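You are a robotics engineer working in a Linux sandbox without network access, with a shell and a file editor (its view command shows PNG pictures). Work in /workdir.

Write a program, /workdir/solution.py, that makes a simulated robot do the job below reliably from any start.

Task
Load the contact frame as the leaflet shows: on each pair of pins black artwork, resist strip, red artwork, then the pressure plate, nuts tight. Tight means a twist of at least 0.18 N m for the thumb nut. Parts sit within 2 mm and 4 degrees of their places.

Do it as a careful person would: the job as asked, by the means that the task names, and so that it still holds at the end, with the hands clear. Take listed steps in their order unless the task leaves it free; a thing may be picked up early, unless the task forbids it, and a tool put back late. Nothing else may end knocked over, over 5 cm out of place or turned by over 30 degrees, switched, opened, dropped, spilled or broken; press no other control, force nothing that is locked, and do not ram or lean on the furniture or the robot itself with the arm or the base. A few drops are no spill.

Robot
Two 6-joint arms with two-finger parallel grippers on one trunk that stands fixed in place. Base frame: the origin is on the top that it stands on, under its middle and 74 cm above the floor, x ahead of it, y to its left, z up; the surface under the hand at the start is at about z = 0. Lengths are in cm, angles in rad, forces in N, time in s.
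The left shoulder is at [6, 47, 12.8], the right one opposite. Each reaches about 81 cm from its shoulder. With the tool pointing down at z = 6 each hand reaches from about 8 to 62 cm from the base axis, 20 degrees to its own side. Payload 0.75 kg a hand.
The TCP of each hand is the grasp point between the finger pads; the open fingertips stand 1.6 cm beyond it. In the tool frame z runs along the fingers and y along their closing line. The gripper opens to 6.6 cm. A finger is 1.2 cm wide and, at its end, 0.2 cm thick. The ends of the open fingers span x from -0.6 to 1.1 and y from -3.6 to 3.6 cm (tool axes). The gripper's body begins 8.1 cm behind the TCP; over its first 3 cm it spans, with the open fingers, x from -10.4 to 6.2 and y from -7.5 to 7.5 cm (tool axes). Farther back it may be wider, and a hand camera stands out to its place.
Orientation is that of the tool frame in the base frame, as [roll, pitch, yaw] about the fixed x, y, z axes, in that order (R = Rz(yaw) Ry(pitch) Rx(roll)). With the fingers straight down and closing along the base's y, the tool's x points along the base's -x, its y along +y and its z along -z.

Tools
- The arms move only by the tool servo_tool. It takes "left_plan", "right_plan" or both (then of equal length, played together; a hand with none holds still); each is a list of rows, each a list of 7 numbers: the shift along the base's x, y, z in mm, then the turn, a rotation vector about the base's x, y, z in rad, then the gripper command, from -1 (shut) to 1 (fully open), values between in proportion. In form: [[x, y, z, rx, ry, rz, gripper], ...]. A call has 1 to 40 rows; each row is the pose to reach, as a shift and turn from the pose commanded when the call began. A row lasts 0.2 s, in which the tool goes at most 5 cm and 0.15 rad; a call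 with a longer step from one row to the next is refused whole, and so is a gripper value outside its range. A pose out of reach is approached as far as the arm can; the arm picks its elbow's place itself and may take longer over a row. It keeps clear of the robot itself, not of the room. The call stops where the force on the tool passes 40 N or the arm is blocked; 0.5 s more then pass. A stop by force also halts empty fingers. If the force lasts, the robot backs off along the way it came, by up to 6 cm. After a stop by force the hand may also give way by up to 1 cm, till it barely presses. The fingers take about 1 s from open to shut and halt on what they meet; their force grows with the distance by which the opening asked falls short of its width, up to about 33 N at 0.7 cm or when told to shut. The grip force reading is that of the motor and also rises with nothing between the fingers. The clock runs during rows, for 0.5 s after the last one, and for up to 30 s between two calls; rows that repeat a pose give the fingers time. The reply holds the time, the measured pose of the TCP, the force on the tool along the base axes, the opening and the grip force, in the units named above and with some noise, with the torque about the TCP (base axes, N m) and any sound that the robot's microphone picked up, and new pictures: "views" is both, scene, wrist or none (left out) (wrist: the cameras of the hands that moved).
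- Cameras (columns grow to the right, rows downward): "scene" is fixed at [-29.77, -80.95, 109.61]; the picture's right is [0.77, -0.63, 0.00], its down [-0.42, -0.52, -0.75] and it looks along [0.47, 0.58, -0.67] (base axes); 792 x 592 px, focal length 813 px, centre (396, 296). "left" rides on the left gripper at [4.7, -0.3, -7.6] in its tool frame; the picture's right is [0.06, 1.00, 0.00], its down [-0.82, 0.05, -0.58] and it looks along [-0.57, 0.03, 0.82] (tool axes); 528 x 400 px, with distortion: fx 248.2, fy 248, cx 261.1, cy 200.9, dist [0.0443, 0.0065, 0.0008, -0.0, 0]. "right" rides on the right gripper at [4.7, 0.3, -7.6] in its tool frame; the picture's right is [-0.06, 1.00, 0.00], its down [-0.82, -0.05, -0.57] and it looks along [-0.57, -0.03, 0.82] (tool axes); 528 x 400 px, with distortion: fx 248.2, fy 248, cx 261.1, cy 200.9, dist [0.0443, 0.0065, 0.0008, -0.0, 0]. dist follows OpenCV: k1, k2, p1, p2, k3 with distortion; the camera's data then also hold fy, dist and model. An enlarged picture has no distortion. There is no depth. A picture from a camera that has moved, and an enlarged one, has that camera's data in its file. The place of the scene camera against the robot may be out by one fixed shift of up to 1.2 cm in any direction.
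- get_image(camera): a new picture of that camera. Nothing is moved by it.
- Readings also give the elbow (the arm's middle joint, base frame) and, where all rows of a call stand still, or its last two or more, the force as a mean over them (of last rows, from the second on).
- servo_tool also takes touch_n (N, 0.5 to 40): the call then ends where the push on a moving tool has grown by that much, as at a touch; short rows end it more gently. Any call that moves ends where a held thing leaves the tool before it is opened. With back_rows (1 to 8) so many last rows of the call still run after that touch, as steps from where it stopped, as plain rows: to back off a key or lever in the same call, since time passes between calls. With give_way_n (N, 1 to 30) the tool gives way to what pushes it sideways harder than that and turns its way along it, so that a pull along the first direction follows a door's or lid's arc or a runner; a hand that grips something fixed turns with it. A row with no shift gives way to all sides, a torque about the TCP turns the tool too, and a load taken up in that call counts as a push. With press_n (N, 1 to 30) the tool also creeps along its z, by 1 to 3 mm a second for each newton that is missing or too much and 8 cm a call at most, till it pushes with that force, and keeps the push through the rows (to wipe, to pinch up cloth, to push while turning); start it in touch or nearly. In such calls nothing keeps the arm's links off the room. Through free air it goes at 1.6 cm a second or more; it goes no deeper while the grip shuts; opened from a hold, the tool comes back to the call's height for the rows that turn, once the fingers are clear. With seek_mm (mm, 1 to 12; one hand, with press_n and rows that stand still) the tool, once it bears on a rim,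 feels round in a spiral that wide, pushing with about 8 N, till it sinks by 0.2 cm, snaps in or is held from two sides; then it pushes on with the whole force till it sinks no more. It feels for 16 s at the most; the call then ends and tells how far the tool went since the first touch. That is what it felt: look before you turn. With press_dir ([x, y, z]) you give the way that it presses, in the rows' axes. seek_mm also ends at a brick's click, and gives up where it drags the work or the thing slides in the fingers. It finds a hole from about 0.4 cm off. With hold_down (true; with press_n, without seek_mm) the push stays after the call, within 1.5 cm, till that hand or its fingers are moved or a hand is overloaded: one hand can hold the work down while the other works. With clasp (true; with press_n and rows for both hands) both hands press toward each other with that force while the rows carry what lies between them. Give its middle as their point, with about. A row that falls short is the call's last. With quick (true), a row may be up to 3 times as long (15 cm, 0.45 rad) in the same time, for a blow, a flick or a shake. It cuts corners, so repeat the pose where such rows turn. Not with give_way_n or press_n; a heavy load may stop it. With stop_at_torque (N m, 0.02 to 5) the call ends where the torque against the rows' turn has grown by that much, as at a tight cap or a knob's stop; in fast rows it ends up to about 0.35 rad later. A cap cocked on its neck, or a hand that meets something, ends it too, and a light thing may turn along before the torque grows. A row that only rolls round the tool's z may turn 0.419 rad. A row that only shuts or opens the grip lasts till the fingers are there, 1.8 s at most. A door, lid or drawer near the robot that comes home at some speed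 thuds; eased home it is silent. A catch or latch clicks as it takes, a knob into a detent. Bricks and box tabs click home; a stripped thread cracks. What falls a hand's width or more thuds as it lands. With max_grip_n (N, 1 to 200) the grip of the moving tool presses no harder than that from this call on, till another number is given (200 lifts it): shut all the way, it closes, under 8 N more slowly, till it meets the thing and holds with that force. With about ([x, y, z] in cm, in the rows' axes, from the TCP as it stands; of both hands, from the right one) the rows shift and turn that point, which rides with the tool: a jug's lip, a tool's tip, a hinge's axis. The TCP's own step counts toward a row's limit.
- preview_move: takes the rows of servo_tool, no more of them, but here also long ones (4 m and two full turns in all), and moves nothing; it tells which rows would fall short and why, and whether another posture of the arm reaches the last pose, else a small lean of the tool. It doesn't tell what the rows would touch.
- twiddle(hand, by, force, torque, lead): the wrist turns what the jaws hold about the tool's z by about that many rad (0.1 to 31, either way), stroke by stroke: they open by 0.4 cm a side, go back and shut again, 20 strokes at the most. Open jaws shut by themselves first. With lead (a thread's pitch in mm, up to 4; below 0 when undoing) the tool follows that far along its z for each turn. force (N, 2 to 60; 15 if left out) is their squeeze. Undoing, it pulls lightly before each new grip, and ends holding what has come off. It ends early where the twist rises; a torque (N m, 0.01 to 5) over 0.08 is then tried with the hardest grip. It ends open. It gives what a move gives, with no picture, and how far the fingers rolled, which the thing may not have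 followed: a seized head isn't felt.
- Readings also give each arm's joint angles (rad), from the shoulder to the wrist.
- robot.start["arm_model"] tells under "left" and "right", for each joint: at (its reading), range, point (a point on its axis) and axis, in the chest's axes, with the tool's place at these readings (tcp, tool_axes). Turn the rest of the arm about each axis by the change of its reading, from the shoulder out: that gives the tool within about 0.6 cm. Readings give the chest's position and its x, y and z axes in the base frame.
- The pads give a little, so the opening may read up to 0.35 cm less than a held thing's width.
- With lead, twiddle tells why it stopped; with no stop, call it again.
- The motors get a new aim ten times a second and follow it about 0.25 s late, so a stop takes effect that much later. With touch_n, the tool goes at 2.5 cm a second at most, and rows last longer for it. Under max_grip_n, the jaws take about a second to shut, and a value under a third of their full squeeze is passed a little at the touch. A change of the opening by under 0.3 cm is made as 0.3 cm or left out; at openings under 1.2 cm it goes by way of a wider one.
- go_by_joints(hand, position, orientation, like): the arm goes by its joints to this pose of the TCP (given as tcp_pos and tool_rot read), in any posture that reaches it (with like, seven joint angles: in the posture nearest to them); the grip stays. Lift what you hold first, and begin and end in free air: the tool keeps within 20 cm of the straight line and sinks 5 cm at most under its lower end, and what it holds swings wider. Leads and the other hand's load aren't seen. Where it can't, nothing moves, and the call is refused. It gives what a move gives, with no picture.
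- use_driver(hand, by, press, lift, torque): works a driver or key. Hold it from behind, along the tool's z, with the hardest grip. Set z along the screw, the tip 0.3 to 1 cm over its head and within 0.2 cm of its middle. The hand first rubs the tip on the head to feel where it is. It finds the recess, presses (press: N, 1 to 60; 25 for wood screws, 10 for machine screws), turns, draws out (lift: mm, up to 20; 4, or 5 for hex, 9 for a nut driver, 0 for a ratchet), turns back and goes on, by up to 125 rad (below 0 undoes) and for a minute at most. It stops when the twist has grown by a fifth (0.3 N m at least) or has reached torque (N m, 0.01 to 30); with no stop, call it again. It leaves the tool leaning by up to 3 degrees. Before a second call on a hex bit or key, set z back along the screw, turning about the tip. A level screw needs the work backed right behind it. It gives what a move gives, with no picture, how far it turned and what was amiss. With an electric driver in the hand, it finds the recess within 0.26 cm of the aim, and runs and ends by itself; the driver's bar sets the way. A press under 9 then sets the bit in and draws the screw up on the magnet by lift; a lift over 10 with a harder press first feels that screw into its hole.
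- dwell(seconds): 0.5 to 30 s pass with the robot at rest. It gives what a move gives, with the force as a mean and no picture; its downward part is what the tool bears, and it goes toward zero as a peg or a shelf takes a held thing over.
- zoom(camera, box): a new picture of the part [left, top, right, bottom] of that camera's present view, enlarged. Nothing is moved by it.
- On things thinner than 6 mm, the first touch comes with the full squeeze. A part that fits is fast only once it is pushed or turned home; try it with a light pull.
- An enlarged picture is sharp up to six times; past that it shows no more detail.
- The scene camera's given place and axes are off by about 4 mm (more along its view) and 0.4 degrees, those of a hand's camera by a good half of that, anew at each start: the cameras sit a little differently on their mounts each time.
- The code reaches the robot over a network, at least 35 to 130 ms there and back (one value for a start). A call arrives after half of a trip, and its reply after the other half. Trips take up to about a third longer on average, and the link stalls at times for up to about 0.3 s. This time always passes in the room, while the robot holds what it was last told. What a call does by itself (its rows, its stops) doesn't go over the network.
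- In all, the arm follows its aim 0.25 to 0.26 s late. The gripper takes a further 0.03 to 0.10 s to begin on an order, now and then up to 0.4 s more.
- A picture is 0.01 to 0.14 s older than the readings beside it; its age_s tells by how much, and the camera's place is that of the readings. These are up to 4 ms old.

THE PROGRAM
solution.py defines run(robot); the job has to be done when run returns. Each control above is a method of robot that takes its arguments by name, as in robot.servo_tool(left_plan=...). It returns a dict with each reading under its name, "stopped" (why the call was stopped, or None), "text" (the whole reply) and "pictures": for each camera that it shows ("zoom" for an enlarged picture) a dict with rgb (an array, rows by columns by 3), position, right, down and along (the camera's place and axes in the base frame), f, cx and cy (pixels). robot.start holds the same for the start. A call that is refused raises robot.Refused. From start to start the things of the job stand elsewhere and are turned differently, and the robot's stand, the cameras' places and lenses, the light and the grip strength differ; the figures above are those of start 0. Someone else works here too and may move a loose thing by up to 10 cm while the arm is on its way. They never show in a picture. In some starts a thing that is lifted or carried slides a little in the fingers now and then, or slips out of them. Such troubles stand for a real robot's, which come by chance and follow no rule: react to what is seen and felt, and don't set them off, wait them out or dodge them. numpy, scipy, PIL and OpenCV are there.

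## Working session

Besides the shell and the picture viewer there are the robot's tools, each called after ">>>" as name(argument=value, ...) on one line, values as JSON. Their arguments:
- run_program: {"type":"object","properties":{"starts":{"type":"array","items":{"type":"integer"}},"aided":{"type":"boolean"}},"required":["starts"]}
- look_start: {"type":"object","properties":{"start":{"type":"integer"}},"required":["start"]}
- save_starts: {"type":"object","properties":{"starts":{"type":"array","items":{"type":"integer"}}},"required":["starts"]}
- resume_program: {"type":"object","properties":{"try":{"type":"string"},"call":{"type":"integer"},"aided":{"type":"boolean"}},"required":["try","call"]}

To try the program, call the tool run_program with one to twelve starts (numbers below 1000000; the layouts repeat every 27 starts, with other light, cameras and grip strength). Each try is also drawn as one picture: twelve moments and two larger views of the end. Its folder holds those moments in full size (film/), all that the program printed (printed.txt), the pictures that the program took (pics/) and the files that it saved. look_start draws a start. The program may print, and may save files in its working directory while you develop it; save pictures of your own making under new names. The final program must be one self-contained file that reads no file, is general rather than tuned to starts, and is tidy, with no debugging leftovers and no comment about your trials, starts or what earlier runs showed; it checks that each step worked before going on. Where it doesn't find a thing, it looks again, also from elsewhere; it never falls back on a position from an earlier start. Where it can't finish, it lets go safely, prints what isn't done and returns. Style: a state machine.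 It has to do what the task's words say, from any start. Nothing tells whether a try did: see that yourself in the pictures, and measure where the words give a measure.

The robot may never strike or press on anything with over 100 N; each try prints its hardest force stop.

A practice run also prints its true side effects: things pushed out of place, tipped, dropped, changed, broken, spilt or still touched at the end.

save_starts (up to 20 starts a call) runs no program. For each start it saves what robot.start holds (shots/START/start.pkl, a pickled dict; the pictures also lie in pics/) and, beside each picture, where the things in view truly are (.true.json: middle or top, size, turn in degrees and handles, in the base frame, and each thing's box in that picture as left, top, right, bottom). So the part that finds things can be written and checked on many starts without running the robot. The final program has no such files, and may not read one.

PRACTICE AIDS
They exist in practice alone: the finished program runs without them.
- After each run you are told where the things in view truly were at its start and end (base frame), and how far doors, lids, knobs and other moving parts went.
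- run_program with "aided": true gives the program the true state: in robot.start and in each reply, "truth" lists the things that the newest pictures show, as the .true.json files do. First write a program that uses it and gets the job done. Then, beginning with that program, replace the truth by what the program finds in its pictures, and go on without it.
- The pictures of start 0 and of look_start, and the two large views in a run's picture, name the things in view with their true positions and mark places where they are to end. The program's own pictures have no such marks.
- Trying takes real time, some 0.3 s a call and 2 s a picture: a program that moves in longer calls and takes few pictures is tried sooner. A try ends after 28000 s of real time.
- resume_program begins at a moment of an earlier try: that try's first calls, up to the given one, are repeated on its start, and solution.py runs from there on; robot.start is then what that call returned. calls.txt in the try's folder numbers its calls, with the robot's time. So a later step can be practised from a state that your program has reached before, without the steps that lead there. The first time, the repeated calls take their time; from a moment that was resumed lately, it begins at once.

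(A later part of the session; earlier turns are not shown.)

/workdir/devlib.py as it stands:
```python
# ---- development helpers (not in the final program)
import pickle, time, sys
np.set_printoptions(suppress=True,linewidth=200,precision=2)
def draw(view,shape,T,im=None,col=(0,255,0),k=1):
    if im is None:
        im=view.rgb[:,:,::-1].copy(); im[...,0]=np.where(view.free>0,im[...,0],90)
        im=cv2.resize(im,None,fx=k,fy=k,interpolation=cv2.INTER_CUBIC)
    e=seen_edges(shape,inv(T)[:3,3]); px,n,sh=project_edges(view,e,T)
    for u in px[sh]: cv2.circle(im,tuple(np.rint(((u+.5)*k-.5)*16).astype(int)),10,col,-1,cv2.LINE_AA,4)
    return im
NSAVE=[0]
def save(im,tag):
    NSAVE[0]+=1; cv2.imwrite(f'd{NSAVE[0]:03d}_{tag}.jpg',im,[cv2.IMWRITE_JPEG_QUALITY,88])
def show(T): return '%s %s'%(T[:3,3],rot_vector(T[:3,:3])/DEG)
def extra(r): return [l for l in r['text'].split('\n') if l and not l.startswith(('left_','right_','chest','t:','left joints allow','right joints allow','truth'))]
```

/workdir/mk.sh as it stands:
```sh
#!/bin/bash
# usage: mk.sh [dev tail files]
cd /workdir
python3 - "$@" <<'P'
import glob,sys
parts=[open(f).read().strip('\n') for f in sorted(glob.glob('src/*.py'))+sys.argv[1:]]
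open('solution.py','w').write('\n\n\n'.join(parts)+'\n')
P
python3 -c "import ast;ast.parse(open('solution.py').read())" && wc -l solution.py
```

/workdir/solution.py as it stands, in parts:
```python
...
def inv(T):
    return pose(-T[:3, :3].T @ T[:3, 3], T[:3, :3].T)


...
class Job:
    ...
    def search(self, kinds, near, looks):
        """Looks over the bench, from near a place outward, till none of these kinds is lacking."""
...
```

>>> run_program(starts=[1047,1049,1050,1051,1052,1053,1054,1055,1056,1057,1073,1075])

```text
start 1047: the program ran to its end; ended at 1358 s after 1182 calls; force stops 0; side effects: none; picture: runs/117_start1047/film.png
truly, at the start (base frame, cm): register pin middle [19.8, 36.4, 2.1], turned 84.0 degrees; register pin middle [19.4, 32.4, 2.1], turned 84.0 degrees; register pin middle [19.0, 28.4, 2.1], turned 84.0 degrees; register pin middle [18.6, 24.4, 2.1], turned 84.0 degrees; bottom artwork middle [31.8, 45.4, 1.6], turned 0.0 degrees; resist strip middle [47.8, 45.5, 1.5], turned 0.0 degrees; top artwork middle [39.8, 45.5, 1.6], turned 0.0 degrees; bottom artwork middle [40.1, -5.9, 1.6], turned -2.0 degrees; resist strip middle [32.1, -5.6, 1.5], turned -2.0 degrees; top artwork middle [48.1, -6.2, 1.6], turned -2.0 degrees; pressure plate middle [46.6, 17.3, 1.7], turned -99.0 degrees; thumb nut middle [25.3, -11.3, 0.8], turned 10.0 degrees; thumb nut middle [10.4, -1.7, 0.8], turned 143.0 degrees; leaflet middle [59.9, -51.0, 13.3], turned -90.0 degrees; spacer sleeve middle [42.5, -33.0, 1.6], turned 90.0 degrees; spacer sleeve middle [36.5, -33.0, 1.6], turned 90.0 degrees
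truly, at the end (base frame, cm): register pin middle [25.4, 14.0, 2.9], turned 56.0 degrees; register pin middle [25.4, 24.0, 2.9], turned 139.0 degrees; register pin middle [36.6, 24.0, 2.9], turned 147.0 degrees; bottom artwork middle [31.0, 24.0, 2.5], turned -90.0 degrees; resist strip middle [31.0, 24.0, 2.8], turned -90.0 degrees; top artwork middle [31.0, 24.0, 3.0], turned -89.0 degrees; resist strip middle [31.0, 13.9, 2.8], turned -90.0 degrees; top artwork middle [31.0, 14.0, 3.0], turned -90.0 degrees; pressure plate middle [30.9, 19.0, 4.9], turned 90.0 degrees; thumb nut middle [31.0, 9.0, 4.8], turned -120.0 degrees; thumb nut middle [31.0, 29.0, 4.8], turned 7.0 degrees; artwork rest middle [39.8, 45.5, 0.7], turned -90.0 degrees; spacer sleeve middle [30.5, -33.0, 1.6], turned 90.0 degrees; spacer sleeve middle [36.5, -33.0, 1.6], turned 90.0 degrees; spacer sleeve middle [24.5, -33.0, 1.6], turned 90.0 degrees; spacer sleeve middle [42.5, -33.0, 1.6], turned 90.0 degrees
PICK: the left hand is held off [48.2  0.4  2.3]
The contact frame is loaded and its nuts are tight.

start 1049: the program ran to its end; ended at 1029 s after 823 calls; force stops 0; side effects: none; picture: runs/117_start1049/film.png
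truly, at the start (base frame, cm): register pin middle [18.9, 35.2, 2.1], turned 81.0 degrees; register pin middle [18.3, 31.2, 2.1], turned 81.0 degrees; register pin middle [17.7, 27.3, 2.1], turned 81.0 degrees; register pin middle [17.1, 23.3, 2.1], turned 81.0 degrees; bottom artwork middle [34.1, 46.5, 1.6], turned 1.0 degrees; resist strip middle [50.1, 46.7, 1.5], turned 1.0 degrees; top artwork middle [42.1, 46.6, 1.6], turned 1.0 degrees; bottom artwork middle [34.7, -3.7, 1.6], turned -5.0 degrees; resist strip middle [26.7, -3.0, 1.5], turned -5.0 degrees; top artwork middle [42.7, -4.5, 1.6], turned -5.0 degrees; pressure plate middle [47.6, 21.4, 1.7], turned -91.0 degrees; thumb nut middle [20.0, -12.0, 0.8], turned 93.0 degrees; thumb nut middle [49.8, -5.2, 0.8], turned -8.0 degrees; artwork rest middle [34.7, -3.7, 0.7], turned -95.0 degrees; artwork rest middle [42.1, 46.6, 0.7], turned -89.0 degrees; contact frame base middle [31.0, 19.0, 2.7], turned -90.0 degrees
truly, at the end (base frame, cm): register pin middle [25.5, 13.9, 2.9], turned 124.0 degrees; register pin middle [36.7, 14.0, 2.9], turned 146.0 degrees; register pin middle [25.4, 24.0, 2.9], turned 140.0 degrees; register pin middle [36.6, 24.0, 2.9], turned 124.0 degrees; bottom artwork middle [31.0, 23.9, 2.5], turned 90.0 degrees; resist strip middle [31.1, 23.9, 2.8], turned 90.0 degrees; top artwork middle [31.1, 24.0, 3.0], turned -90.0 degrees; bottom artwork middle [31.0, 14.0, 2.5], turned -90.0 degrees; resist strip middle [31.1, 14.0, 2.8], turned -90.0 degrees; top artwork middle [31.1, 13.9, 3.0], turned -90.0 degrees; pressure plate middle [31.0, 18.9, 4.9], turned 90.0 degrees; thumb nut middle [31.0, 29.0, 4.8], turned -55.0 degrees; thumb nut middle [31.0, 9.0, 4.8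], turned 48.0 degrees; artwork rest middle [42.1, 46.6, 0.7], turned -89.0 degrees; spacer sleeve middle [30.5, -33.0, 1.6], turned 90.0 degrees; spacer sleeve middle [36.5, -33.0, 1.6], turned 90.0 degrees
The contact frame is loaded and its nuts are tight.

start 1050: the program ran to its end; ended at 1386 s after 992 calls; force stops 0; side effects: none; picture: runs/117_start1050/film.png
truly, at the start (base frame, cm): register pin middle [24.4, 50.2, 2.1], turned 70.0 degrees; register pin middle [23.0, 46.4, 2.1], turned 70.0 degrees; register pin middle [21.6, 42.6, 2.1], turned 70.0 degrees; register pin middle [20.3, 38.9, 2.1], turned 70.0 degrees; bottom artwork middle [33.1, 46.1, 1.6], turned -7.0 degrees; resist strip middle [49.0, 44.1, 1.5], turned -7.0 degrees; top artwork middle [41.0, 45.1, 1.6], turned -7.0 degrees; bottom artwork middle [40.5, -4.5, 1.6], turned 0.0 degrees; resist strip middle [32.5, -4.5, 1.5], turned 0.0 degrees; top artwork middle [48.5, -4.5, 1.6], turned 0.0 degrees; pressure plate middle [45.9, 15.9, 1.7], turned -87.0 degrees; thumb nut middle [17.5, 28.2, 0.8], turned -168.0 degrees; thumb nut middle [43.1, -15.7, 0.8], turned 124.0 degrees; leaflet middle [59.9, -51.0, 13.3], turned -90.0 degrees; spacer sleeve middle [42.5, -33.0, 1.6], turned 90.0 degrees; spacer sleeve middle [36.5, -33.0, 1.6], turned 90.0 degrees
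truly, at the end (base frame, cm): register pin middle [36.6, 24.0, 2.9], turned 34.0 degrees; register pin middle [25.4, 24.0, 2.9], turned 33.0 degrees; register pin middle [25.4, 14.0, 2.9], turned 34.0 degrees; register pin middle [36.6, 14.0, 2.9], turned 44.0 degrees; bottom artwork middle [31.0, 24.0, 2.5], turned -90.0 degrees; resist strip middle [31.0, 24.0, 2.8], turned -90.0 degrees; top artwork middle [31.0, 24.0, 3.0], turned 90.0 degrees; bottom artwork middle [31.0, 14.1, 2.6], turned 90.0 degrees; resist strip middle [31.0, 14.0, 2.8], turned -90.0 degrees; top artwork middle [31.0, 14.0, 3.0], turned 90.0 degrees; pressure plate middle [31.0, 19.0, 4.9], turned 90.0 degrees; thumb nut middle [31.0, 9.0, 4.8], turned -164.0 degrees; thumb nut middle [31.0, 29.0, 4.8], turned -111.0 degrees; artwork rest middle [41.0, 45.1, 0.7], turned -97.0 degrees; register pin holder middle [22.5, 44.5, 0.7], turned -110.0 degrees; spacer sleeve middle [36.5, -33.0, 1.6], turned 90.0 degrees
LAY_DOWN: the right hand stopped: stopped in row 3 (right hand): the held thing left the tool; the commanded pose is now the measured one
The contact frame is loaded and its nuts are tight.

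start 1051: the program ran to its end; ended at 1338 s after 1127 calls; force stops 0; side effects: none; picture: runs/117_start1051/film.png
truly, at the start (base frame, cm): register pin middle [14.0, 37.0, 2.1], turned 55.0 degrees; register pin middle [11.7, 33.7, 2.1], turned 55.0 degrees; register pin middle [9.4, 30.4, 2.1], turned 55.0 degrees; register pin middle [7.1, 27.2, 2.1], turned 55.0 degrees; bottom artwork middle [32.5, 42.5, 1.6], turned 0.0 degrees; resist strip middle [48.5, 42.5, 1.5], turned 0.0 degrees; top artwork middle [40.5, 42.5, 1.6], turned 0.0 degrees; bottom artwork middle [39.4, -9.5, 1.6], turned 1.0 degrees; resist strip middle [31.4, -9.7, 1.5], turned 1.0 degrees; top artwork middle [47.4, -9.3, 1.6], turned 1.0 degrees; pressure plate middle [46.6, 21.9, 1.7], turned -86.0 degrees; thumb nut middle [18.3, 19.9, 0.8], turned -27.0 degrees; thumb nut middle [25.8, 1.4, 0.8], turned 79.0 degrees; leaflet middle [59.9, -51.0, 13.3], turned -90.0 degrees; spacer sleeve middle [42.5, -33.0, 1.6], turned 90.0 degrees; spacer sleeve middle [36.5, -33.0, 1.6], turned 90.0 degrees
truly, at the end (base frame, cm): register pin middle [25.1, 14.3, 2.9], turned 32.0 degrees; register pin middle [36.3, 14.0, 2.9], turned 68.0 degrees; register pin middle [25.4, 24.3, 2.9], turned 45.0 degrees; register pin middle [36.5, 24.0, 2.9], turned 10.0 degrees; bottom artwork middle [31.0, 24.1, 2.5], turned -91.0 degrees; resist strip middle [31.0, 24.1, 2.8], turned 89.0 degrees; top artwork middle [30.9, 24.1, 3.0], turned -91.0 degrees; bottom artwork middle [30.7, 14.2, 2.6], turned -91.0 degrees; resist strip middle [30.7, 14.2, 2.8], turned -91.0 degrees; top artwork middle [30.7, 14.2, 3.0], turned 89.0 degrees; pressure plate middle [30.8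, 19.2, 4.9], turned 89.0 degrees; thumb nut middle [31.1, 29.1, 4.8], turned -115.0 degrees; thumb nut middle [30.6, 9.1, 4.8], turned 133.0 degrees; artwork rest middle [40.5, 42.5, 0.7], turned -90.0 degrees; spacer sleeve middle [30.5, -33.0, 1.6], turned 90.0 degrees; spacer sleeve middle [36.5, -33.0, 1.6], turned 90.0 degrees
The contact frame is loaded and its nuts are tight.

start 1052: the program ran to its end; ended at 1137 s after 1015 calls; force stops 0; side effects: none; picture: runs/117_start1052/film.png
truly, at the start (base frame, cm): register pin middle [15.6, 36.2, 2.1], turned 81.0 degrees; register pin middle [14.3, 28.3, 2.1], turned 81.0 degrees; register pin middle [13.6, 24.4, 2.1], turned 81.0 degrees; bottom artwork middle [32.2, 41.2, 1.6], turned 1.0 degrees; resist strip middle [48.2, 41.3, 1.5], turned 1.0 degrees; top artwork middle [40.2, 41.2, 1.6], turned 1.0 degrees; bottom artwork middle [38.2, -7.1, 1.6], turned 13.0 degrees; resist strip middle [30.4, -8.9, 1.5], turned 13.0 degrees; top artwork middle [46.0, -5.4, 1.6], turned 13.0 degrees; pressure plate middle [47.4, 19.8, 1.7], turned -96.0 degrees; thumb nut middle [22.6, 2.5, 0.8], turned 56.0 degrees; thumb nut middle [12.1, 15.0, 0.8], turned 116.0 degrees; leaflet middle [59.9, -51.0, 13.3], turned -90.0 degrees; spacer sleeve middle [42.5, -33.0, 1.6], turned 90.0 degrees; spacer sleeve middle [36.5, -33.0, 1.6], turned 90.0 degrees; spacer sleeve middle [30.5, -33.0, 1.6], turned 90.0 degrees
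truly, at the end (base frame, cm): register pin middle [24.8, 14.2, 2.9], turned 62.0 degrees; register pin middle [36.0, 15.3, 2.9], turned 99.0 degrees; register pin middle [23.9, 24.2, 2.9], turned 103.0 degrees; register pin middle [35.1, 25.3, 2.9], turned 99.0 degrees; bottom artwork middle [29.5, 24.8, 2.5], turned -85.0 degrees; resist strip middle [29.5, 24.7, 2.8], turned 95.0 degrees; top artwork middle [29.5, 24.7, 3.0], turned 95.0 degrees; resist strip middle [30.3, 14.7, 2.8], turned 95.0 degrees; top artwork middle [30.3, 14.7, 3.1], turned 96.0 degrees; pressure plate middle [30.0, 19.8, 4.9], turned 95.0 degrees; thumb nut middle [30.9, 9.8, 4.8], turned 180.0 degrees; thumb nut middle [29.0, 29.7, 4.8], turned -31.0 degrees; artwork rest middle [40.2, 41.2, 0.7], turned -89.0 degrees; spacer sleeve middle [30.5, -33.0, 1.6], turned 90.0 degrees; spacer sleeve middle [36.5, -33.0, 1.6], turned 90.0 degrees; spacer sleeve middle [24.5, -33.0, 1.6], turned 90.0 degrees
SCREW: the thumb nut is not seen at [30.1 26.9  3.9]
The contact frame is loaded and its nuts are tight.

start 1053: the program ran to its end; ended at 1271 s after 1100 calls; force stops 0; side effects: none; picture: runs/117_start1053/film.png
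truly, at the start (base frame, cm): register pin middle [19.0, 43.6, 2.1], turned 84.0 degrees; register pin middle [18.6, 39.7, 2.1], turned 84.0 degrees; register pin middle [18.1, 35.7, 2.1], turned 84.0 degrees; register pin middle [17.7, 31.7, 2.1], turned 84.0 degrees; bottom artwork middle [32.4, 40.2, 1.6], turned 8.0 degrees; resist strip middle [48.2, 42.5, 1.5], turned 8.0 degrees; top artwork middle [40.3, 41.4, 1.6], turned 8.0 degrees; bottom artwork middle [38.1, -6.3, 1.6], turned -22.0 degrees; resist strip middle [30.7, -3.3, 1.5], turned -22.0 degrees; top artwork middle [45.5, -9.3, 1.6], turned -22.0 degrees; pressure plate middle [47.8, 19.4, 1.7], turned -87.0 degrees; thumb nut middle [16.1, -6.4, 0.8], turned -75.0 degrees; thumb nut middle [17.9, 14.1, 0.8], turned 142.0 degrees; leaflet middle [59.9, -51.0, 13.3], turned -90.0 degrees; spacer sleeve middle [42.5, -33.0, 1.6], turned 90.0 degrees; spacer sleeve middle [36.5, -33.0, 1.6], turned 90.0 degrees
truly, at the end (base frame, cm): register pin middle [25.4, 14.0, 2.9], turned 35.0 degrees; register pin middle [36.6, 14.0, 2.9], turned 56.0 degrees; register pin middle [25.3, 24.0, 2.9], turned 78.0 degrees; register pin middle [36.6, 24.0, 2.9], turned 146.0 degrees; bottom artwork middle [31.0, 24.0, 2.5], turned -90.0 degrees; resist strip middle [31.0, 24.0, 2.8], turned 90.0 degrees; top artwork middle [30.9, 24.0, 3.0], turned -90.0 degrees; bottom artwork middle [31.0, 14.0, 2.6], turned -90.0 degrees; resist strip middle [31.0, 14.0, 2.8], turned -90.0 degrees; top artwork middle [31.0, 14.0, 3.0], turned 90.0 degrees; pressure plate middle [30.9, 19.1, 4.9], turned 90.0 degrees; thumb nut middle [30.9, 29.0, 4.8], turned 114.0 degrees; thumb nut middle [31.0, 9.0, 4.8], turned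 -142.0 degrees; artwork rest middle [40.3, 41.4, 0.7], turned -82.0 degrees; spacer sleeve middle [36.5, -33.0, 1.6], turned 90.0 degrees; spacer sleeve middle [30.5, -33.0, 1.6], turned 90.0 degrees
PICK: the thumb nut is not seen at [17.1 12.4  0. ]
The contact frame is loaded and its nuts are tight.

start 1054: the program ran to its end; ended at 1139 s after 939 calls; force stops 0; side effects: none; picture: runs/117_start1054/film.png
truly, at the start (base frame, cm): register pin middle [23.0, 50.1, 2.1], turned 76.0 degrees; register pin middle [22.0, 46.2, 2.1], turned 76.0 degrees; register pin middle [21.1, 42.3, 2.1], turned 76.0 degrees; register pin middle [20.1, 38.4, 2.1], turned 76.0 degrees; bottom artwork middle [32.6, 41.4, 1.6], turned 0.0 degrees; resist strip middle [48.6, 41.5, 1.5], turned 0.0 degrees; top artwork middle [40.6, 41.4, 1.6], turned 0.0 degrees; bottom artwork middle [38.1, -4.8, 1.6], turned -8.0 degrees; resist strip middle [30.2, -3.6, 1.5], turned -8.0 degrees; top artwork middle [46.0, -6.0, 1.6], turned -8.0 degrees; pressure plate middle [46.1, 19.2, 1.7], turned -90.0 degrees; thumb nut middle [34.1, -15.4, 0.8], turned -124.0 degrees; thumb nut middle [16.7, -3.8, 0.8], turned 78.0 degrees; leaflet middle [59.9, -51.0, 13.3], turned -90.0 degrees; spacer sleeve middle [42.5, -33.0, 1.6], turned 90.0 degrees; spacer sleeve middle [36.5, -33.0, 1.6], turned 90.0 degrees
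truly, at the end (base frame, cm): register pin middle [25.4, 24.0, 2.9], turned 11.0 degrees; register pin middle [36.6, 13.9, 2.9], turned 34.0 degrees; register pin middle [25.4, 14.0, 2.9], turned 34.0 degrees; register pin middle [36.6, 24.0, 2.9], turned 101.0 degrees; bottom artwork middle [31.0, 23.9, 2.5], turned -90.0 degrees; resist strip middle [31.1, 24.0, 2.8], turned -90.0 degrees; top artwork middle [31.1, 23.9, 3.0], turned 90.0 degrees; resist strip middle [31.1, 13.9, 2.8], turned -90.0 degrees; top artwork middle [31.1, 13.9, 3.0], turned -90.0 degrees; pressure plate middle [31.0, 19.0, 4.9], turned 90.0 degrees; thumb nut middle [31.0, 29.0, 4.8], turned -144.0 degrees; thumb nut middle [31.0, 9.0, 4.8], turned -40.0 degrees; artwork rest middle [40.6, 41.4, 0.7], turned -90.0 degrees; register pin holder middle [21.8, 44.1, 0.7], turned -102.0 degrees; spacer sleeve middle [30.5, -33.0, 1.6], turned 90.0 degrees; spacer sleeve middle [36.5, -33.0, 1.6], turned 90.0 degrees
PICK: the left hand is held off [37.5 -6.9  2.3]
The contact frame is loaded and its nuts are tight.

start 1055: the program ran to its end; ended at 1184 s after 973 calls; force stops 0; side effects: none; picture: runs/117_start1055/film.png
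truly, at the start (base frame, cm): register pin middle [18.3, 41.0, 2.1], turned 75.0 degrees; register pin middle [17.3, 37.2, 2.1], turned 75.0 degrees; register pin middle [16.2, 33.3, 2.1], turned 75.0 degrees; register pin middle [15.2, 29.5, 2.1], turned 75.0 degrees; bottom artwork middle [32.7, 39.4, 1.6], turned -1.0 degrees; resist strip middle [48.7, 39.2, 1.5], turned -1.0 degrees; top artwork middle [40.7, 39.3, 1.6], turned -1.0 degrees; bottom artwork middle [39.8, -6.3, 1.6], turned -19.0 degrees; resist strip middle [32.3, -3.7, 1.5], turned -19.0 degrees; top artwork middle [47.4, -8.9, 1.6], turned -19.0 degrees; pressure plate middle [46.3, 16.3, 1.7], turned -94.0 degrees; thumb nut middle [9.8, -4.4, 0.8], turned -136.0 degrees; thumb nut middle [15.8, 14.4, 0.8], turned -17.0 degrees; leaflet middle [59.9, -51.0, 13.3], turned -90.0 degrees; spacer sleeve middle [42.5, -33.0, 1.6], turned 90.0 degrees; spacer sleeve middle [36.5, -33.0, 1.6], turned 90.0 degrees
truly, at the end (base frame, cm): register pin middle [25.4, 14.0, 2.9], turned 34.0 degrees; register pin middle [36.6, 14.0, 2.9], turned 79.0 degrees; register pin middle [25.4, 24.0, 2.9], turned 135.0 degrees; register pin middle [36.6, 24.0, 2.9], turned 102.0 degrees; bottom artwork middle [31.0, 24.0, 2.5], turned -90.0 degrees; resist strip middle [31.0, 23.9, 2.8], turned 90.0 degrees; top artwork middle [31.0, 13.9, 3.0], turned 90.0 degrees; bottom artwork middle [31.0, 13.9, 2.6], turned -90.0 degrees; resist strip middle [31.0, 13.9, 2.8], turned -90.0 degrees; top artwork middle [30.9, 24.0, 3.0], turned 90.0 degrees; pressure plate middle [31.1, 19.0, 4.9], turned 90.0 degrees; thumb nut middle [31.0, 29.0, 4.8], turned -46.0 degrees; thumb nut middle [31.0, 9.0, 4.8],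 turned -2.0 degrees; artwork rest middle [40.7, 39.3, 0.7], turned -91.0 degrees; spacer sleeve middle [30.5, -33.0, 1.6], turned 90.0 degrees; spacer sleeve middle [36.5, -33.0, 1.6], turned 90.0 degrees
The contact frame is loaded and its nuts are tight.

start 1056: the program ran to its end; ended at 1088 s after 929 calls; force stops 0; side effects: none; picture: runs/117_start1056/film.png
truly, at the start (base frame, cm): register pin middle [18.6, 36.6, 2.1], turned 90.0 degrees; register pin middle [18.6, 32.6, 2.1], turned 90.0 degrees; register pin middle [18.5, 28.6, 2.1], turned 90.0 degrees; register pin middle [18.5, 24.6, 2.1], turned 90.0 degrees; bottom artwork middle [32.5, 43.4, 1.6], turned 2.0 degrees; resist strip middle [48.5, 44.1, 1.5], turned 2.0 degrees; top artwork middle [40.5, 43.8, 1.6], turned 2.0 degrees; bottom artwork middle [40.1, -6.0, 1.6], turned 5.0 degrees; resist strip middle [32.1, -6.7, 1.5], turned 5.0 degrees; top artwork middle [48.1, -5.3, 1.6], turned 5.0 degrees; pressure plate middle [46.4, 16.5, 1.7], turned -85.0 degrees; thumb nut middle [24.7, -15.3, 0.8], turned 8.0 degrees; thumb nut middle [14.9, 16.2, 0.8], turned -157.0 degrees; leaflet middle [59.9, -51.0, 13.3], turned -90.0 degrees; spacer sleeve middle [42.5, -33.0, 1.6], turned 90.0 degrees; spacer sleeve middle [36.5, -33.0, 1.6], turned 90.0 degrees
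truly, at the end (base frame, cm): register pin middle [25.4, 14.0, 2.9], turned 79.0 degrees; register pin middle [36.6, 14.0, 2.9], turned 134.0 degrees; register pin middle [25.4, 24.0, 2.9], turned 145.0 degrees; register pin middle [36.6, 24.0, 2.9], turned 146.0 degrees; bottom artwork middle [31.0, 24.1, 2.5], turned 90.0 degrees; resist strip middle [31.0, 24.1, 2.8], turned 90.0 degrees; top artwork middle [30.9, 24.1, 3.0], turned 90.0 degrees; bottom artwork middle [31.1, 13.9, 2.6], turned -90.0 degrees; resist strip middle [31.1, 13.9, 2.8], turned -90.0 degrees; top artwork middle [31.0, 13.9, 3.0], turned -90.0 degrees; pressure plate middle [31.0, 19.0, 4.9], turned 90.0 degrees; thumb nut middle [31.0, 29.0, 4.8], turned 168.0 degrees; thumb nut middle [31.0, 9.0, 4.8], turned -175.0 degrees; artwork rest middle [40.5, 43.8, 0.7], turned -88.0 degrees; spacer sleeve middle [30.5, -33.0, 1.6], turned 90.0 degrees; spacer sleeve middle [36.5, -33.0, 1.6], turned 90.0 degrees
The contact frame is loaded and its nuts are tight.

start 1057: the program ran to its end; ended at 1074 s after 830 calls; force stops 0; side effects: none; picture: runs/117_start1057/film.png
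truly, at the start (base frame, cm): register pin middle [20.2, 48.8, 2.1], turned 103.0 degrees; register pin middle [21.1, 44.9, 2.1], turned 103.0 degrees; register pin middle [21.9, 41.0, 2.1], turned 103.0 degrees; register pin middle [22.8, 37.1, 2.1], turned 103.0 degrees; bottom artwork middle [35.9, 40.6, 1.6], turned 10.0 degrees; resist strip middle [51.7, 43.4, 1.5], turned 10.0 degrees; top artwork middle [43.8, 42.0, 1.6], turned 10.0 degrees; bottom artwork middle [41.1, -4.9, 1.6], turned 2.0 degrees; resist strip middle [33.1, -5.2, 1.5], turned 2.0 degrees; top artwork middle [49.1, -4.5, 1.6], turned 2.0 degrees; pressure plate middle [47.5, 18.6, 1.7], turned -86.0 degrees; thumb nut middle [17.3, 12.4, 0.8], turned 166.0 degrees; thumb nut middle [26.2, -16.1, 0.8], turned 107.0 degrees; leaflet middle [59.9, -51.0, 13.3], turned -90.0 degrees; spacer sleeve middle [42.5, -33.0, 1.6], turned 90.0 degrees; spacer sleeve middle [36.5, -33.0, 1.6], turned 90.0 degrees
truly, at the end (base frame, cm): register pin middle [25.4, 14.0, 2.9], turned 44.0 degrees; register pin middle [36.6, 14.0, 2.9], turned 79.0 degrees; register pin middle [25.4, 24.0, 2.9], turned 79.0 degrees; register pin middle [36.6, 24.0, 2.9], turned 138.0 degrees; bottom artwork middle [31.0, 24.0, 2.5], turned 90.0 degrees; resist strip middle [31.0, 24.0, 2.8], turned -90.0 degrees; top artwork middle [30.9, 24.0, 3.0], turned 90.0 degrees; bottom artwork middle [31.0, 13.9, 2.6], turned 90.0 degrees; resist strip middle [31.1, 13.9, 2.8], turned -90.0 degrees; top artwork middle [31.1, 13.9, 3.0], turned -90.0 degrees; pressure plate middle [31.0, 19.0, 4.9], turned 90.0 degrees; thumb nut middle [31.0, 9.0, 4.8], turned -151.0 degrees; thumb nut middle [30.9, 29.0, 4.8], turned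 -111.0 degrees; register pin holder middle [21.3, 42.9, 0.7], turned -77.0 degrees; artwork rest middle [43.8, 42.0, 0.7], turned -80.0 degrees; spacer sleeve middle [30.5, -33.0, 1.6], turned 90.0 degrees
The contact frame is loaded and its nuts are tight.

start 1073: the program ran to its end; ended at 1339 s after 991 calls; force stops 0; side effects: none; picture: runs/117_start1073/film.png
truly, at the start (base frame, cm): register pin middle [25.8, 48.1, 2.1], turned 90.0 degrees; register pin middle [25.8, 44.1, 2.1], turned 90.0 degrees; register pin middle [25.8, 40.1, 2.1], turned 90.0 degrees; register pin middle [25.8, 36.1, 2.1], turned 90.0 degrees; bottom artwork middle [33.0, 46.0, 1.6], turned -3.0 degrees; resist strip middle [49.0, 45.2, 1.5], turned -3.0 degrees; top artwork middle [41.0, 45.6, 1.6], turned -3.0 degrees; bottom artwork middle [39.9, -3.7, 1.6], turned 5.0 degrees; resist strip middle [31.9, -4.3, 1.5], turned 5.0 degrees; top artwork middle [47.9, -3.0, 1.6], turned 5.0 degrees; pressure plate middle [47.5, 21.5, 1.7], turned -90.0 degrees; thumb nut middle [50.3, -13.7, 0.8], turned -163.0 degrees; thumb nut middle [8.2, 9.1, 0.8], turned -83.0 degrees; leaflet middle [59.9, -51.0, 13.3], turned -90.0 degrees; spacer sleeve middle [42.5, -33.0, 1.6], turned 90.0 degrees; spacer sleeve middle [36.5, -33.0, 1.6], turned 90.0 degrees
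truly, at the end (base frame, cm): register pin middle [25.4, 14.0, 2.9], turned 34.0 degrees; register pin middle [36.6, 14.0, 2.9], turned 56.0 degrees; register pin middle [25.4, 24.0, 2.9], turned 57.0 degrees; register pin middle [36.6, 24.0, 2.9], turned 137.0 degrees; bottom artwork middle [31.0, 23.9, 2.5], turned 90.0 degrees; resist strip middle [31.0, 23.9, 2.8], turned 90.0 degrees; top artwork middle [31.0, 24.0, 3.0], turned -90.0 degrees; resist strip middle [31.1, 14.0, 2.8], turned -90.0 degrees; top artwork middle [31.0, 14.0, 3.0], turned -90.0 degrees; pressure plate middle [31.0, 19.0, 4.9], turned 91.0 degrees; thumb nut middle [31.0, 29.0, 4.8], turned 117.0 degrees; thumb nut middle [31.0, 9.0, 4.8], turned 176.0 degrees; artwork rest middle [41.0, 45.6, 0.7], turned -93.0 degrees; register pin holder middle [25.6, 42.2, 0.7], turned -90.0 degrees; spacer sleeve middle [30.5, -33.0, 1.6], turned 90.0 degrees; spacer sleeve middle [36.5, -33.0, 1.6], turned 90.0 degrees
PICK: the left hand stopped: stopped in row 1 (left hand): the held thing left the tool; the commanded pose is now the measured one
PICK: the pressure plate is not seen at [46.5 20.6  0. ]
The contact frame is loaded and its nuts are tight.

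start 1075: the program ran to its end; ended at 1313 s after 991 calls; force stops 0; side effects: none; picture: runs/117_start1075/film.png
truly, at the start (base frame, cm): register pin middle [17.9, 41.0, 2.1], turned 70.0 degrees; register pin middle [16.6, 37.2, 2.1], turned 70.0 degrees; register pin middle [15.2, 33.5, 2.1], turned 70.0 degrees; register pin middle [13.8, 29.7, 2.1], turned 70.0 degrees; bottom artwork middle [32.8, 41.6, 1.6], turned 13.0 degrees; resist strip middle [48.4, 45.1, 1.5], turned 13.0 degrees; top artwork middle [40.6, 43.4, 1.6], turned 13.0 degrees; bottom artwork middle [47.9, -6.1, 1.6], turned 16.0 degrees; resist strip middle [40.3, -8.3, 1.5], turned 16.0 degrees; top artwork middle [55.6, -3.9, 1.6], turned 16.0 degrees; pressure plate middle [47.3, 22.0, 1.7], turned -85.0 degrees; thumb nut middle [21.7, -11.6, 0.8], turned 108.0 degrees; thumb nut middle [16.5, 23.8, 0.8], turned 128.0 degrees; leaflet middle [59.9, -51.0, 13.3], turned -90.0 degrees; spacer sleeve middle [42.5, -33.0, 1.6], turned 90.0 degrees; spacer sleeve middle [36.5, -33.0, 1.6], turned 90.0 degrees
truly, at the end (base frame, cm): register pin middle [25.4, 14.0, 2.9], turned 34.0 degrees; register pin middle [36.6, 14.0, 2.9], turned 79.0 degrees; register pin middle [25.4, 24.0, 2.9], turned 79.0 degrees; register pin middle [36.6, 24.0, 2.9], turned 82.0 degrees; bottom artwork middle [31.0, 24.1, 2.5], turned -90.0 degrees; resist strip middle [31.1, 24.0, 2.8], turned 90.0 degrees; top artwork middle [31.0, 24.0, 3.0], turned 90.0 degrees; bottom artwork middle [31.1, 13.9, 2.6], turned -90.0 degrees; resist strip middle [31.0, 13.9, 2.8], turned -90.0 degrees; top artwork middle [31.1, 13.9, 3.0], turned -90.0 degrees; pressure plate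 middle [31.0, 19.0, 4.9], turned 90.0 degrees; thumb nut middle [31.0, 29.0, 4.8], turned -120.0 degrees; thumb nut middle [31.0, 9.0, 4.8], turned 165.0 degrees; artwork rest middle [40.6, 43.4, 0.7], turned -77.0 degrees; spacer sleeve middle [30.5, -33.0, 1.6], turned 90.0 degrees; spacer sleeve middle [36.5, -33.0, 1.6], turned 90.0 degrees
PLACE: the left hand stopped: stopped in row 3 (left hand): the held thing left the tool; the commanded pose is now the measured one
PLACE: the left hand stopped: stopped in row 3 (left hand): the held thing left the tool; the commanded pose is now the measured one
PICK: the resist strip is not seen at [32.4 23.1  2. ]
The contact frame is loaded and its nuts are tight.
```

```bash
cd /workdir && ./mk.sh devlib.py trace.py && tail -150 runs/117_start1052/calls.txt | head -5; wc -l runs/117_start1052/calls.txt; ls runs/117_start1052 | head; ls runs/117_start1052/pics | tail -3
```

```text
2228 solution.py
866 1024.9 s servo_tool
867 1025.7 s servo_tool
868 1027.0 s servo_tool
869 1028.1 s dwell
870 1028.2 s get_image
1015 runs/117_start1052/calls.txt
calls.txt
film
film.png
pics
printed.txt
solution.py
996_zoom.png
998_zoom.json
998_zoom.png
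```

>>> run_program(starts=[1052,1051], aided=true)

```text
start 1052: the program ran to its end; ended at 1080 s after 913 calls; force stops 0; side effects: none; picture: runs/118_start1052/film.png
truly, at the start (base frame, cm): register pin middle [15.6, 36.2, 2.1], turned 81.0 degrees; register pin middle [14.3, 28.3, 2.1], turned 81.0 degrees; register pin middle [13.6, 24.4, 2.1], turned 81.0 degrees; bottom artwork middle [32.2, 41.2, 1.6], turned 1.0 degrees; resist strip middle [48.2, 41.3, 1.5], turned 1.0 degrees; top artwork middle [40.2, 41.2, 1.6], turned 1.0 degrees; bottom artwork middle [38.2, -7.1, 1.6], turned 13.0 degrees; resist strip middle [30.4, -8.9, 1.5], turned 13.0 degrees; top artwork middle [46.0, -5.4, 1.6], turned 13.0 degrees; pressure plate middle [47.4, 19.8, 1.7], turned -96.0 degrees; thumb nut middle [22.6, 2.5, 0.8], turned 56.0 degrees; thumb nut middle [12.1, 15.0, 0.8], turned 116.0 degrees; leaflet middle [59.9, -51.0, 13.3], turned -90.0 degrees; spacer sleeve middle [42.5, -33.0, 1.6], turned 90.0 degrees; spacer sleeve middle [36.5, -33.0, 1.6], turned 90.0 degrees; spacer sleeve middle [30.5, -33.0, 1.6], turned 90.0 degrees
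truly, at the end (base frame, cm): register pin middle [25.4, 14.0, 2.9], turned 57.0 degrees; register pin middle [25.4, 24.0, 2.9], turned 94.0 degrees; register pin middle [36.6, 24.0, 2.9], turned 92.0 degrees; bottom artwork middle [31.0, 23.9, 2.5], turned -90.0 degrees; resist strip middle [31.0, 23.9, 2.8], turned 90.0 degrees; top artwork middle [31.0, 23.9, 3.0], turned 90.0 degrees; resist strip middle [31.0, 14.0, 2.8], turned -90.0 degrees; top artwork middle [31.1, 14.0, 3.0], turned -90.0 degrees; pressure plate middle [31.0, 19.0, 4.9], turned 90.0 degrees; thumb nut middle [31.0, 29.0, 4.8], turned 1.0 degrees; artwork rest middle [40.2, 41.2, 0.7], turned -89.0 degrees; spacer sleeve middle [30.5, -33.0, 1.6], turned 90.0 degrees; spacer sleeve middle [36.5, -33.0, 1.6], turned 90.0 degrees; spacer sleeve middle [24.5, -33.0, 1.6], turned 90.0 degrees; spacer sleeve middle [42.5, -33.0, 1.6], turned 90.0 degrees; bellows cup middle [30.5, -27.5, 2.0], turned -90.0 degrees
PLACE: the left hand stopped: stopped in row 3 (left hand): the held thing left the tool; the commanded pose is now the measured one
The contact frame is loaded and its nuts are tight.
cpu 44 [np.float64(0.31), np.float64(0.32)]

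start 1051: the program ran to its end; ended at 1278 s after 1045 calls; force stops 0; side effects: none; picture: runs/118_start1051/film.png
truly, at the start (base frame, cm): register pin middle [14.0, 37.0, 2.1], turned 55.0 degrees; register pin middle [11.7, 33.7, 2.1], turned 55.0 degrees; register pin middle [9.4, 30.4, 2.1], turned 55.0 degrees; register pin middle [7.1, 27.2, 2.1], turned 55.0 degrees; bottom artwork middle [32.5, 42.5, 1.6], turned 0.0 degrees; resist strip middle [48.5, 42.5, 1.5], turned 0.0 degrees; top artwork middle [40.5, 42.5, 1.6], turned 0.0 degrees; bottom artwork middle [39.4, -9.5, 1.6], turned 1.0 degrees; resist strip middle [31.4, -9.7, 1.5], turned 1.0 degrees; top artwork middle [47.4, -9.3, 1.6], turned 1.0 degrees; pressure plate middle [46.6, 21.9, 1.7], turned -86.0 degrees; thumb nut middle [18.3, 19.9, 0.8], turned -27.0 degrees; thumb nut middle [25.8, 1.4, 0.8], turned 79.0 degrees; leaflet middle [59.9, -51.0, 13.3], turned -90.0 degrees; spacer sleeve middle [42.5, -33.0, 1.6], turned 90.0 degrees; spacer sleeve middle [36.5, -33.0, 1.6], turned 90.0 degrees
truly, at the end (base frame, cm): register pin middle [25.4, 14.0, 2.9], turned 42.0 degrees; register pin middle [36.6, 14.0, 2.9], turned 56.0 degrees; register pin middle [25.4, 24.0, 2.9], turned 56.0 degrees; register pin middle [36.6, 24.0, 2.9], turned 11.0 degrees; bottom artwork middle [31.0, 23.9, 2.5], turned -90.0 degrees; resist strip middle [31.0, 23.9, 2.8], turned 90.0 degrees; top artwork middle [31.0, 24.0, 3.0], turned -90.0 degrees; resist strip middle [31.0, 14.1, 2.8], turned 90.0 degrees; top artwork middle [31.0, 14.0, 3.0], turned 90.0 degrees; pressure plate middle [30.9, 19.0, 4.9], turned 90.0 degrees; thumb nut middle [31.0, 29.0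, 4.8], turned -101.0 degrees; thumb nut middle [31.0, 9.0, 4.8], turned 105.0 degrees; artwork rest middle [40.5, 42.5, 0.7], turned -90.0 degrees; spacer sleeve middle [30.5, -33.0, 1.6], turned 90.0 degrees; spacer sleeve middle [36.5, -33.0, 1.6], turned 90.0 degrees; spacer sleeve middle [42.5, -33.0, 1.6], turned 90.0 degrees
The contact frame is loaded and its nuts are tight.
cpu 55 [np.float64(0.38), np.float64(0.36)]
```

```bash
cd /workdir && cp final_113.py solution.py && python3 - <<'E'
import json,glob,re,numpy as np
np.set_printoptions(precision=2,suppress=True)
d='runs/117_start1052'
calls={int(l.split()[0]):l.split() for l in open(d+'/calls.txt')}
fs=sorted(glob.glob(d+'/pics/*.json'),key=lambda f:int(re.search(r'/(\d+)_',f.split('pics')[1]).group(1)))
print(len(fs), json.load(open(fs[-1])).keys())
mount=np.array([4.7,-0.3,-7.6])
M=np.array([[0.06,1,0],[-0.82,0.05,-0.58],[-0.57,0.03,0.82]]).T
for f in fs:
    n=int(re.search(r'/(\d+)_',f.split('pics')[1]).group(1))
    if n<600 or 'zoom' in f: continue
    j=json.load(open(f)); j=j.get('camera',j)
    if 'position' not in j: continue
    R=np.array([j['right'],j['down'],j['along']]).T@np.linalg.inv(M)
    p=np.array(j['position'])-R@mount+R@np.array([0.05,0,1.62])
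    print(n,calls.get(n,['',''])[1],p,end=' | ')
E
```

```text
316 dict_keys(['position', 'right', 'down', 'along', 'f', 'cx', 'cy', 'age_s'])
611 709.9 [30.77  8.38  4.76] | 618 714.5 [30.78  8.46  4.48] | 628 749.9 [30.73  8.45  4.3 ] | 639 786.2 [30.72  8.5   4.35] | 649 811.9 [30.84  8.43  4.32] | 655 833.1 [31.69 18.4  14.62] | 658 835.8 [31.05 28.72  7.65] | 663 837.9 [30.75 28.45  5.05] | 673 860.2 [31.05 28.68  5.13] | 682 865.6 [30.99 28.63  5.05] | 691 869.9 [30.84 28.69  4.72] | 698 890.4 [30.86 28.64  4.64] | 706 896.1 [30.88 28.71  4.53] | 710 897.4 [30.87 28.69  4.54] | 722 919.2 [30.85 28.71  4.38] | 728 923.7 [30.88 28.67  4.48] | 753 938.5 [30.9  28.77  4.44] | 760 941.6 [30.82 28.81  4.45] | 773 969.4 [31.13 28.45  5.02] | 782 974.5 [30.97 28.58  4.51] | 793 980.7 [30.96 28.6   4.3 ] | 799 984.9 [30.9  28.65  4.39] | 819 997.1 [30.58 28.5   4.39] | 826 1000.4 [31.86 17.96 14.87] | 830 1003.3 [31.21 28.81  7.84] | 835 1006.4 [30.94 28.72  4.53] | 841 1009.6 [30.93 28.78  4.34] | 854 1017.1 [30.77 28.74  4.09] | 860 1020.6 [30.5  28.89  4.38] | 871 1028.2 [30.22 28.74  4.09] | 876 1031.3 [30.15 29.07  4.38] | 887 1045.8 [30.05 29.    4.07] | 892 1048.5 [29.81 29.2   4.43] | 903 1054.5 [29.63 29.12  4.23] | 908 1057.6 [29.5  29.31  4.5 ] | 920 1063.8 [29.21 29.23  4.19] | 926 1066.8 [29.24 29.38  4.38] | 940 1078.4 [31.75 18.35 14.32] | 943 1079.5 [30.73  9.3   7.52] | 948 1082.8 [30.82  9.28  4.43] | 954 1089.6 [30.69  9.19  4.41] | 987 1114.7 [30.61  9.11  4.22] | 993 1117.8 [30.7   9.29  4.39] | 1011 1133.8 [30.69 19.26 14.55] | 1014 1135.0 [29.26 29.39  7.74] | 1019  [29.09 29.26  4.4 ] | 1024  [29.02 29.36  4.41] | 1035  [29.   29.43  4.26] | 1043  [28.92 29.41  4.54] | 1057  [30.63 19.06 14.41] | 1061  [30.61 19.16 15.74] | 1065  [30.4  10.69 11.47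] | 1071  [27.93 30.37 11.77] | 
```

```bash
cd /workdir && cmp solution.py final_113.py && python3 - <<'E'
import json,glob,re,numpy as np,cv2
np.set_printoptions(precision=2,suppress=True)
d='runs/117_start1052'
num=lambda f:int(re.search(r'/(\d+)_',f.split('pics')[1]).group(1))
fs=sorted(glob.glob(d+'/pics/*.png'),key=num)
ims=[]
for f in fs:
    n=num(f)
    if 799<=n<=932:
        im=cv2.resize(cv2.imread(f),(176,133),interpolation=cv2.INTER_AREA); cv2.putText(im,str(n),(2,12),0,.45,(255,255,255),1); ims.append(im)
while len(ims)%9: ims.append(np.zeros_like(ims[0]))
cv2.imwrite('v/a.png',np.vstack([np.hstack(ims[i:i+9]) for i in range(0,len(ims),9)]))
print(len(ims))
E
```

```text
63
```

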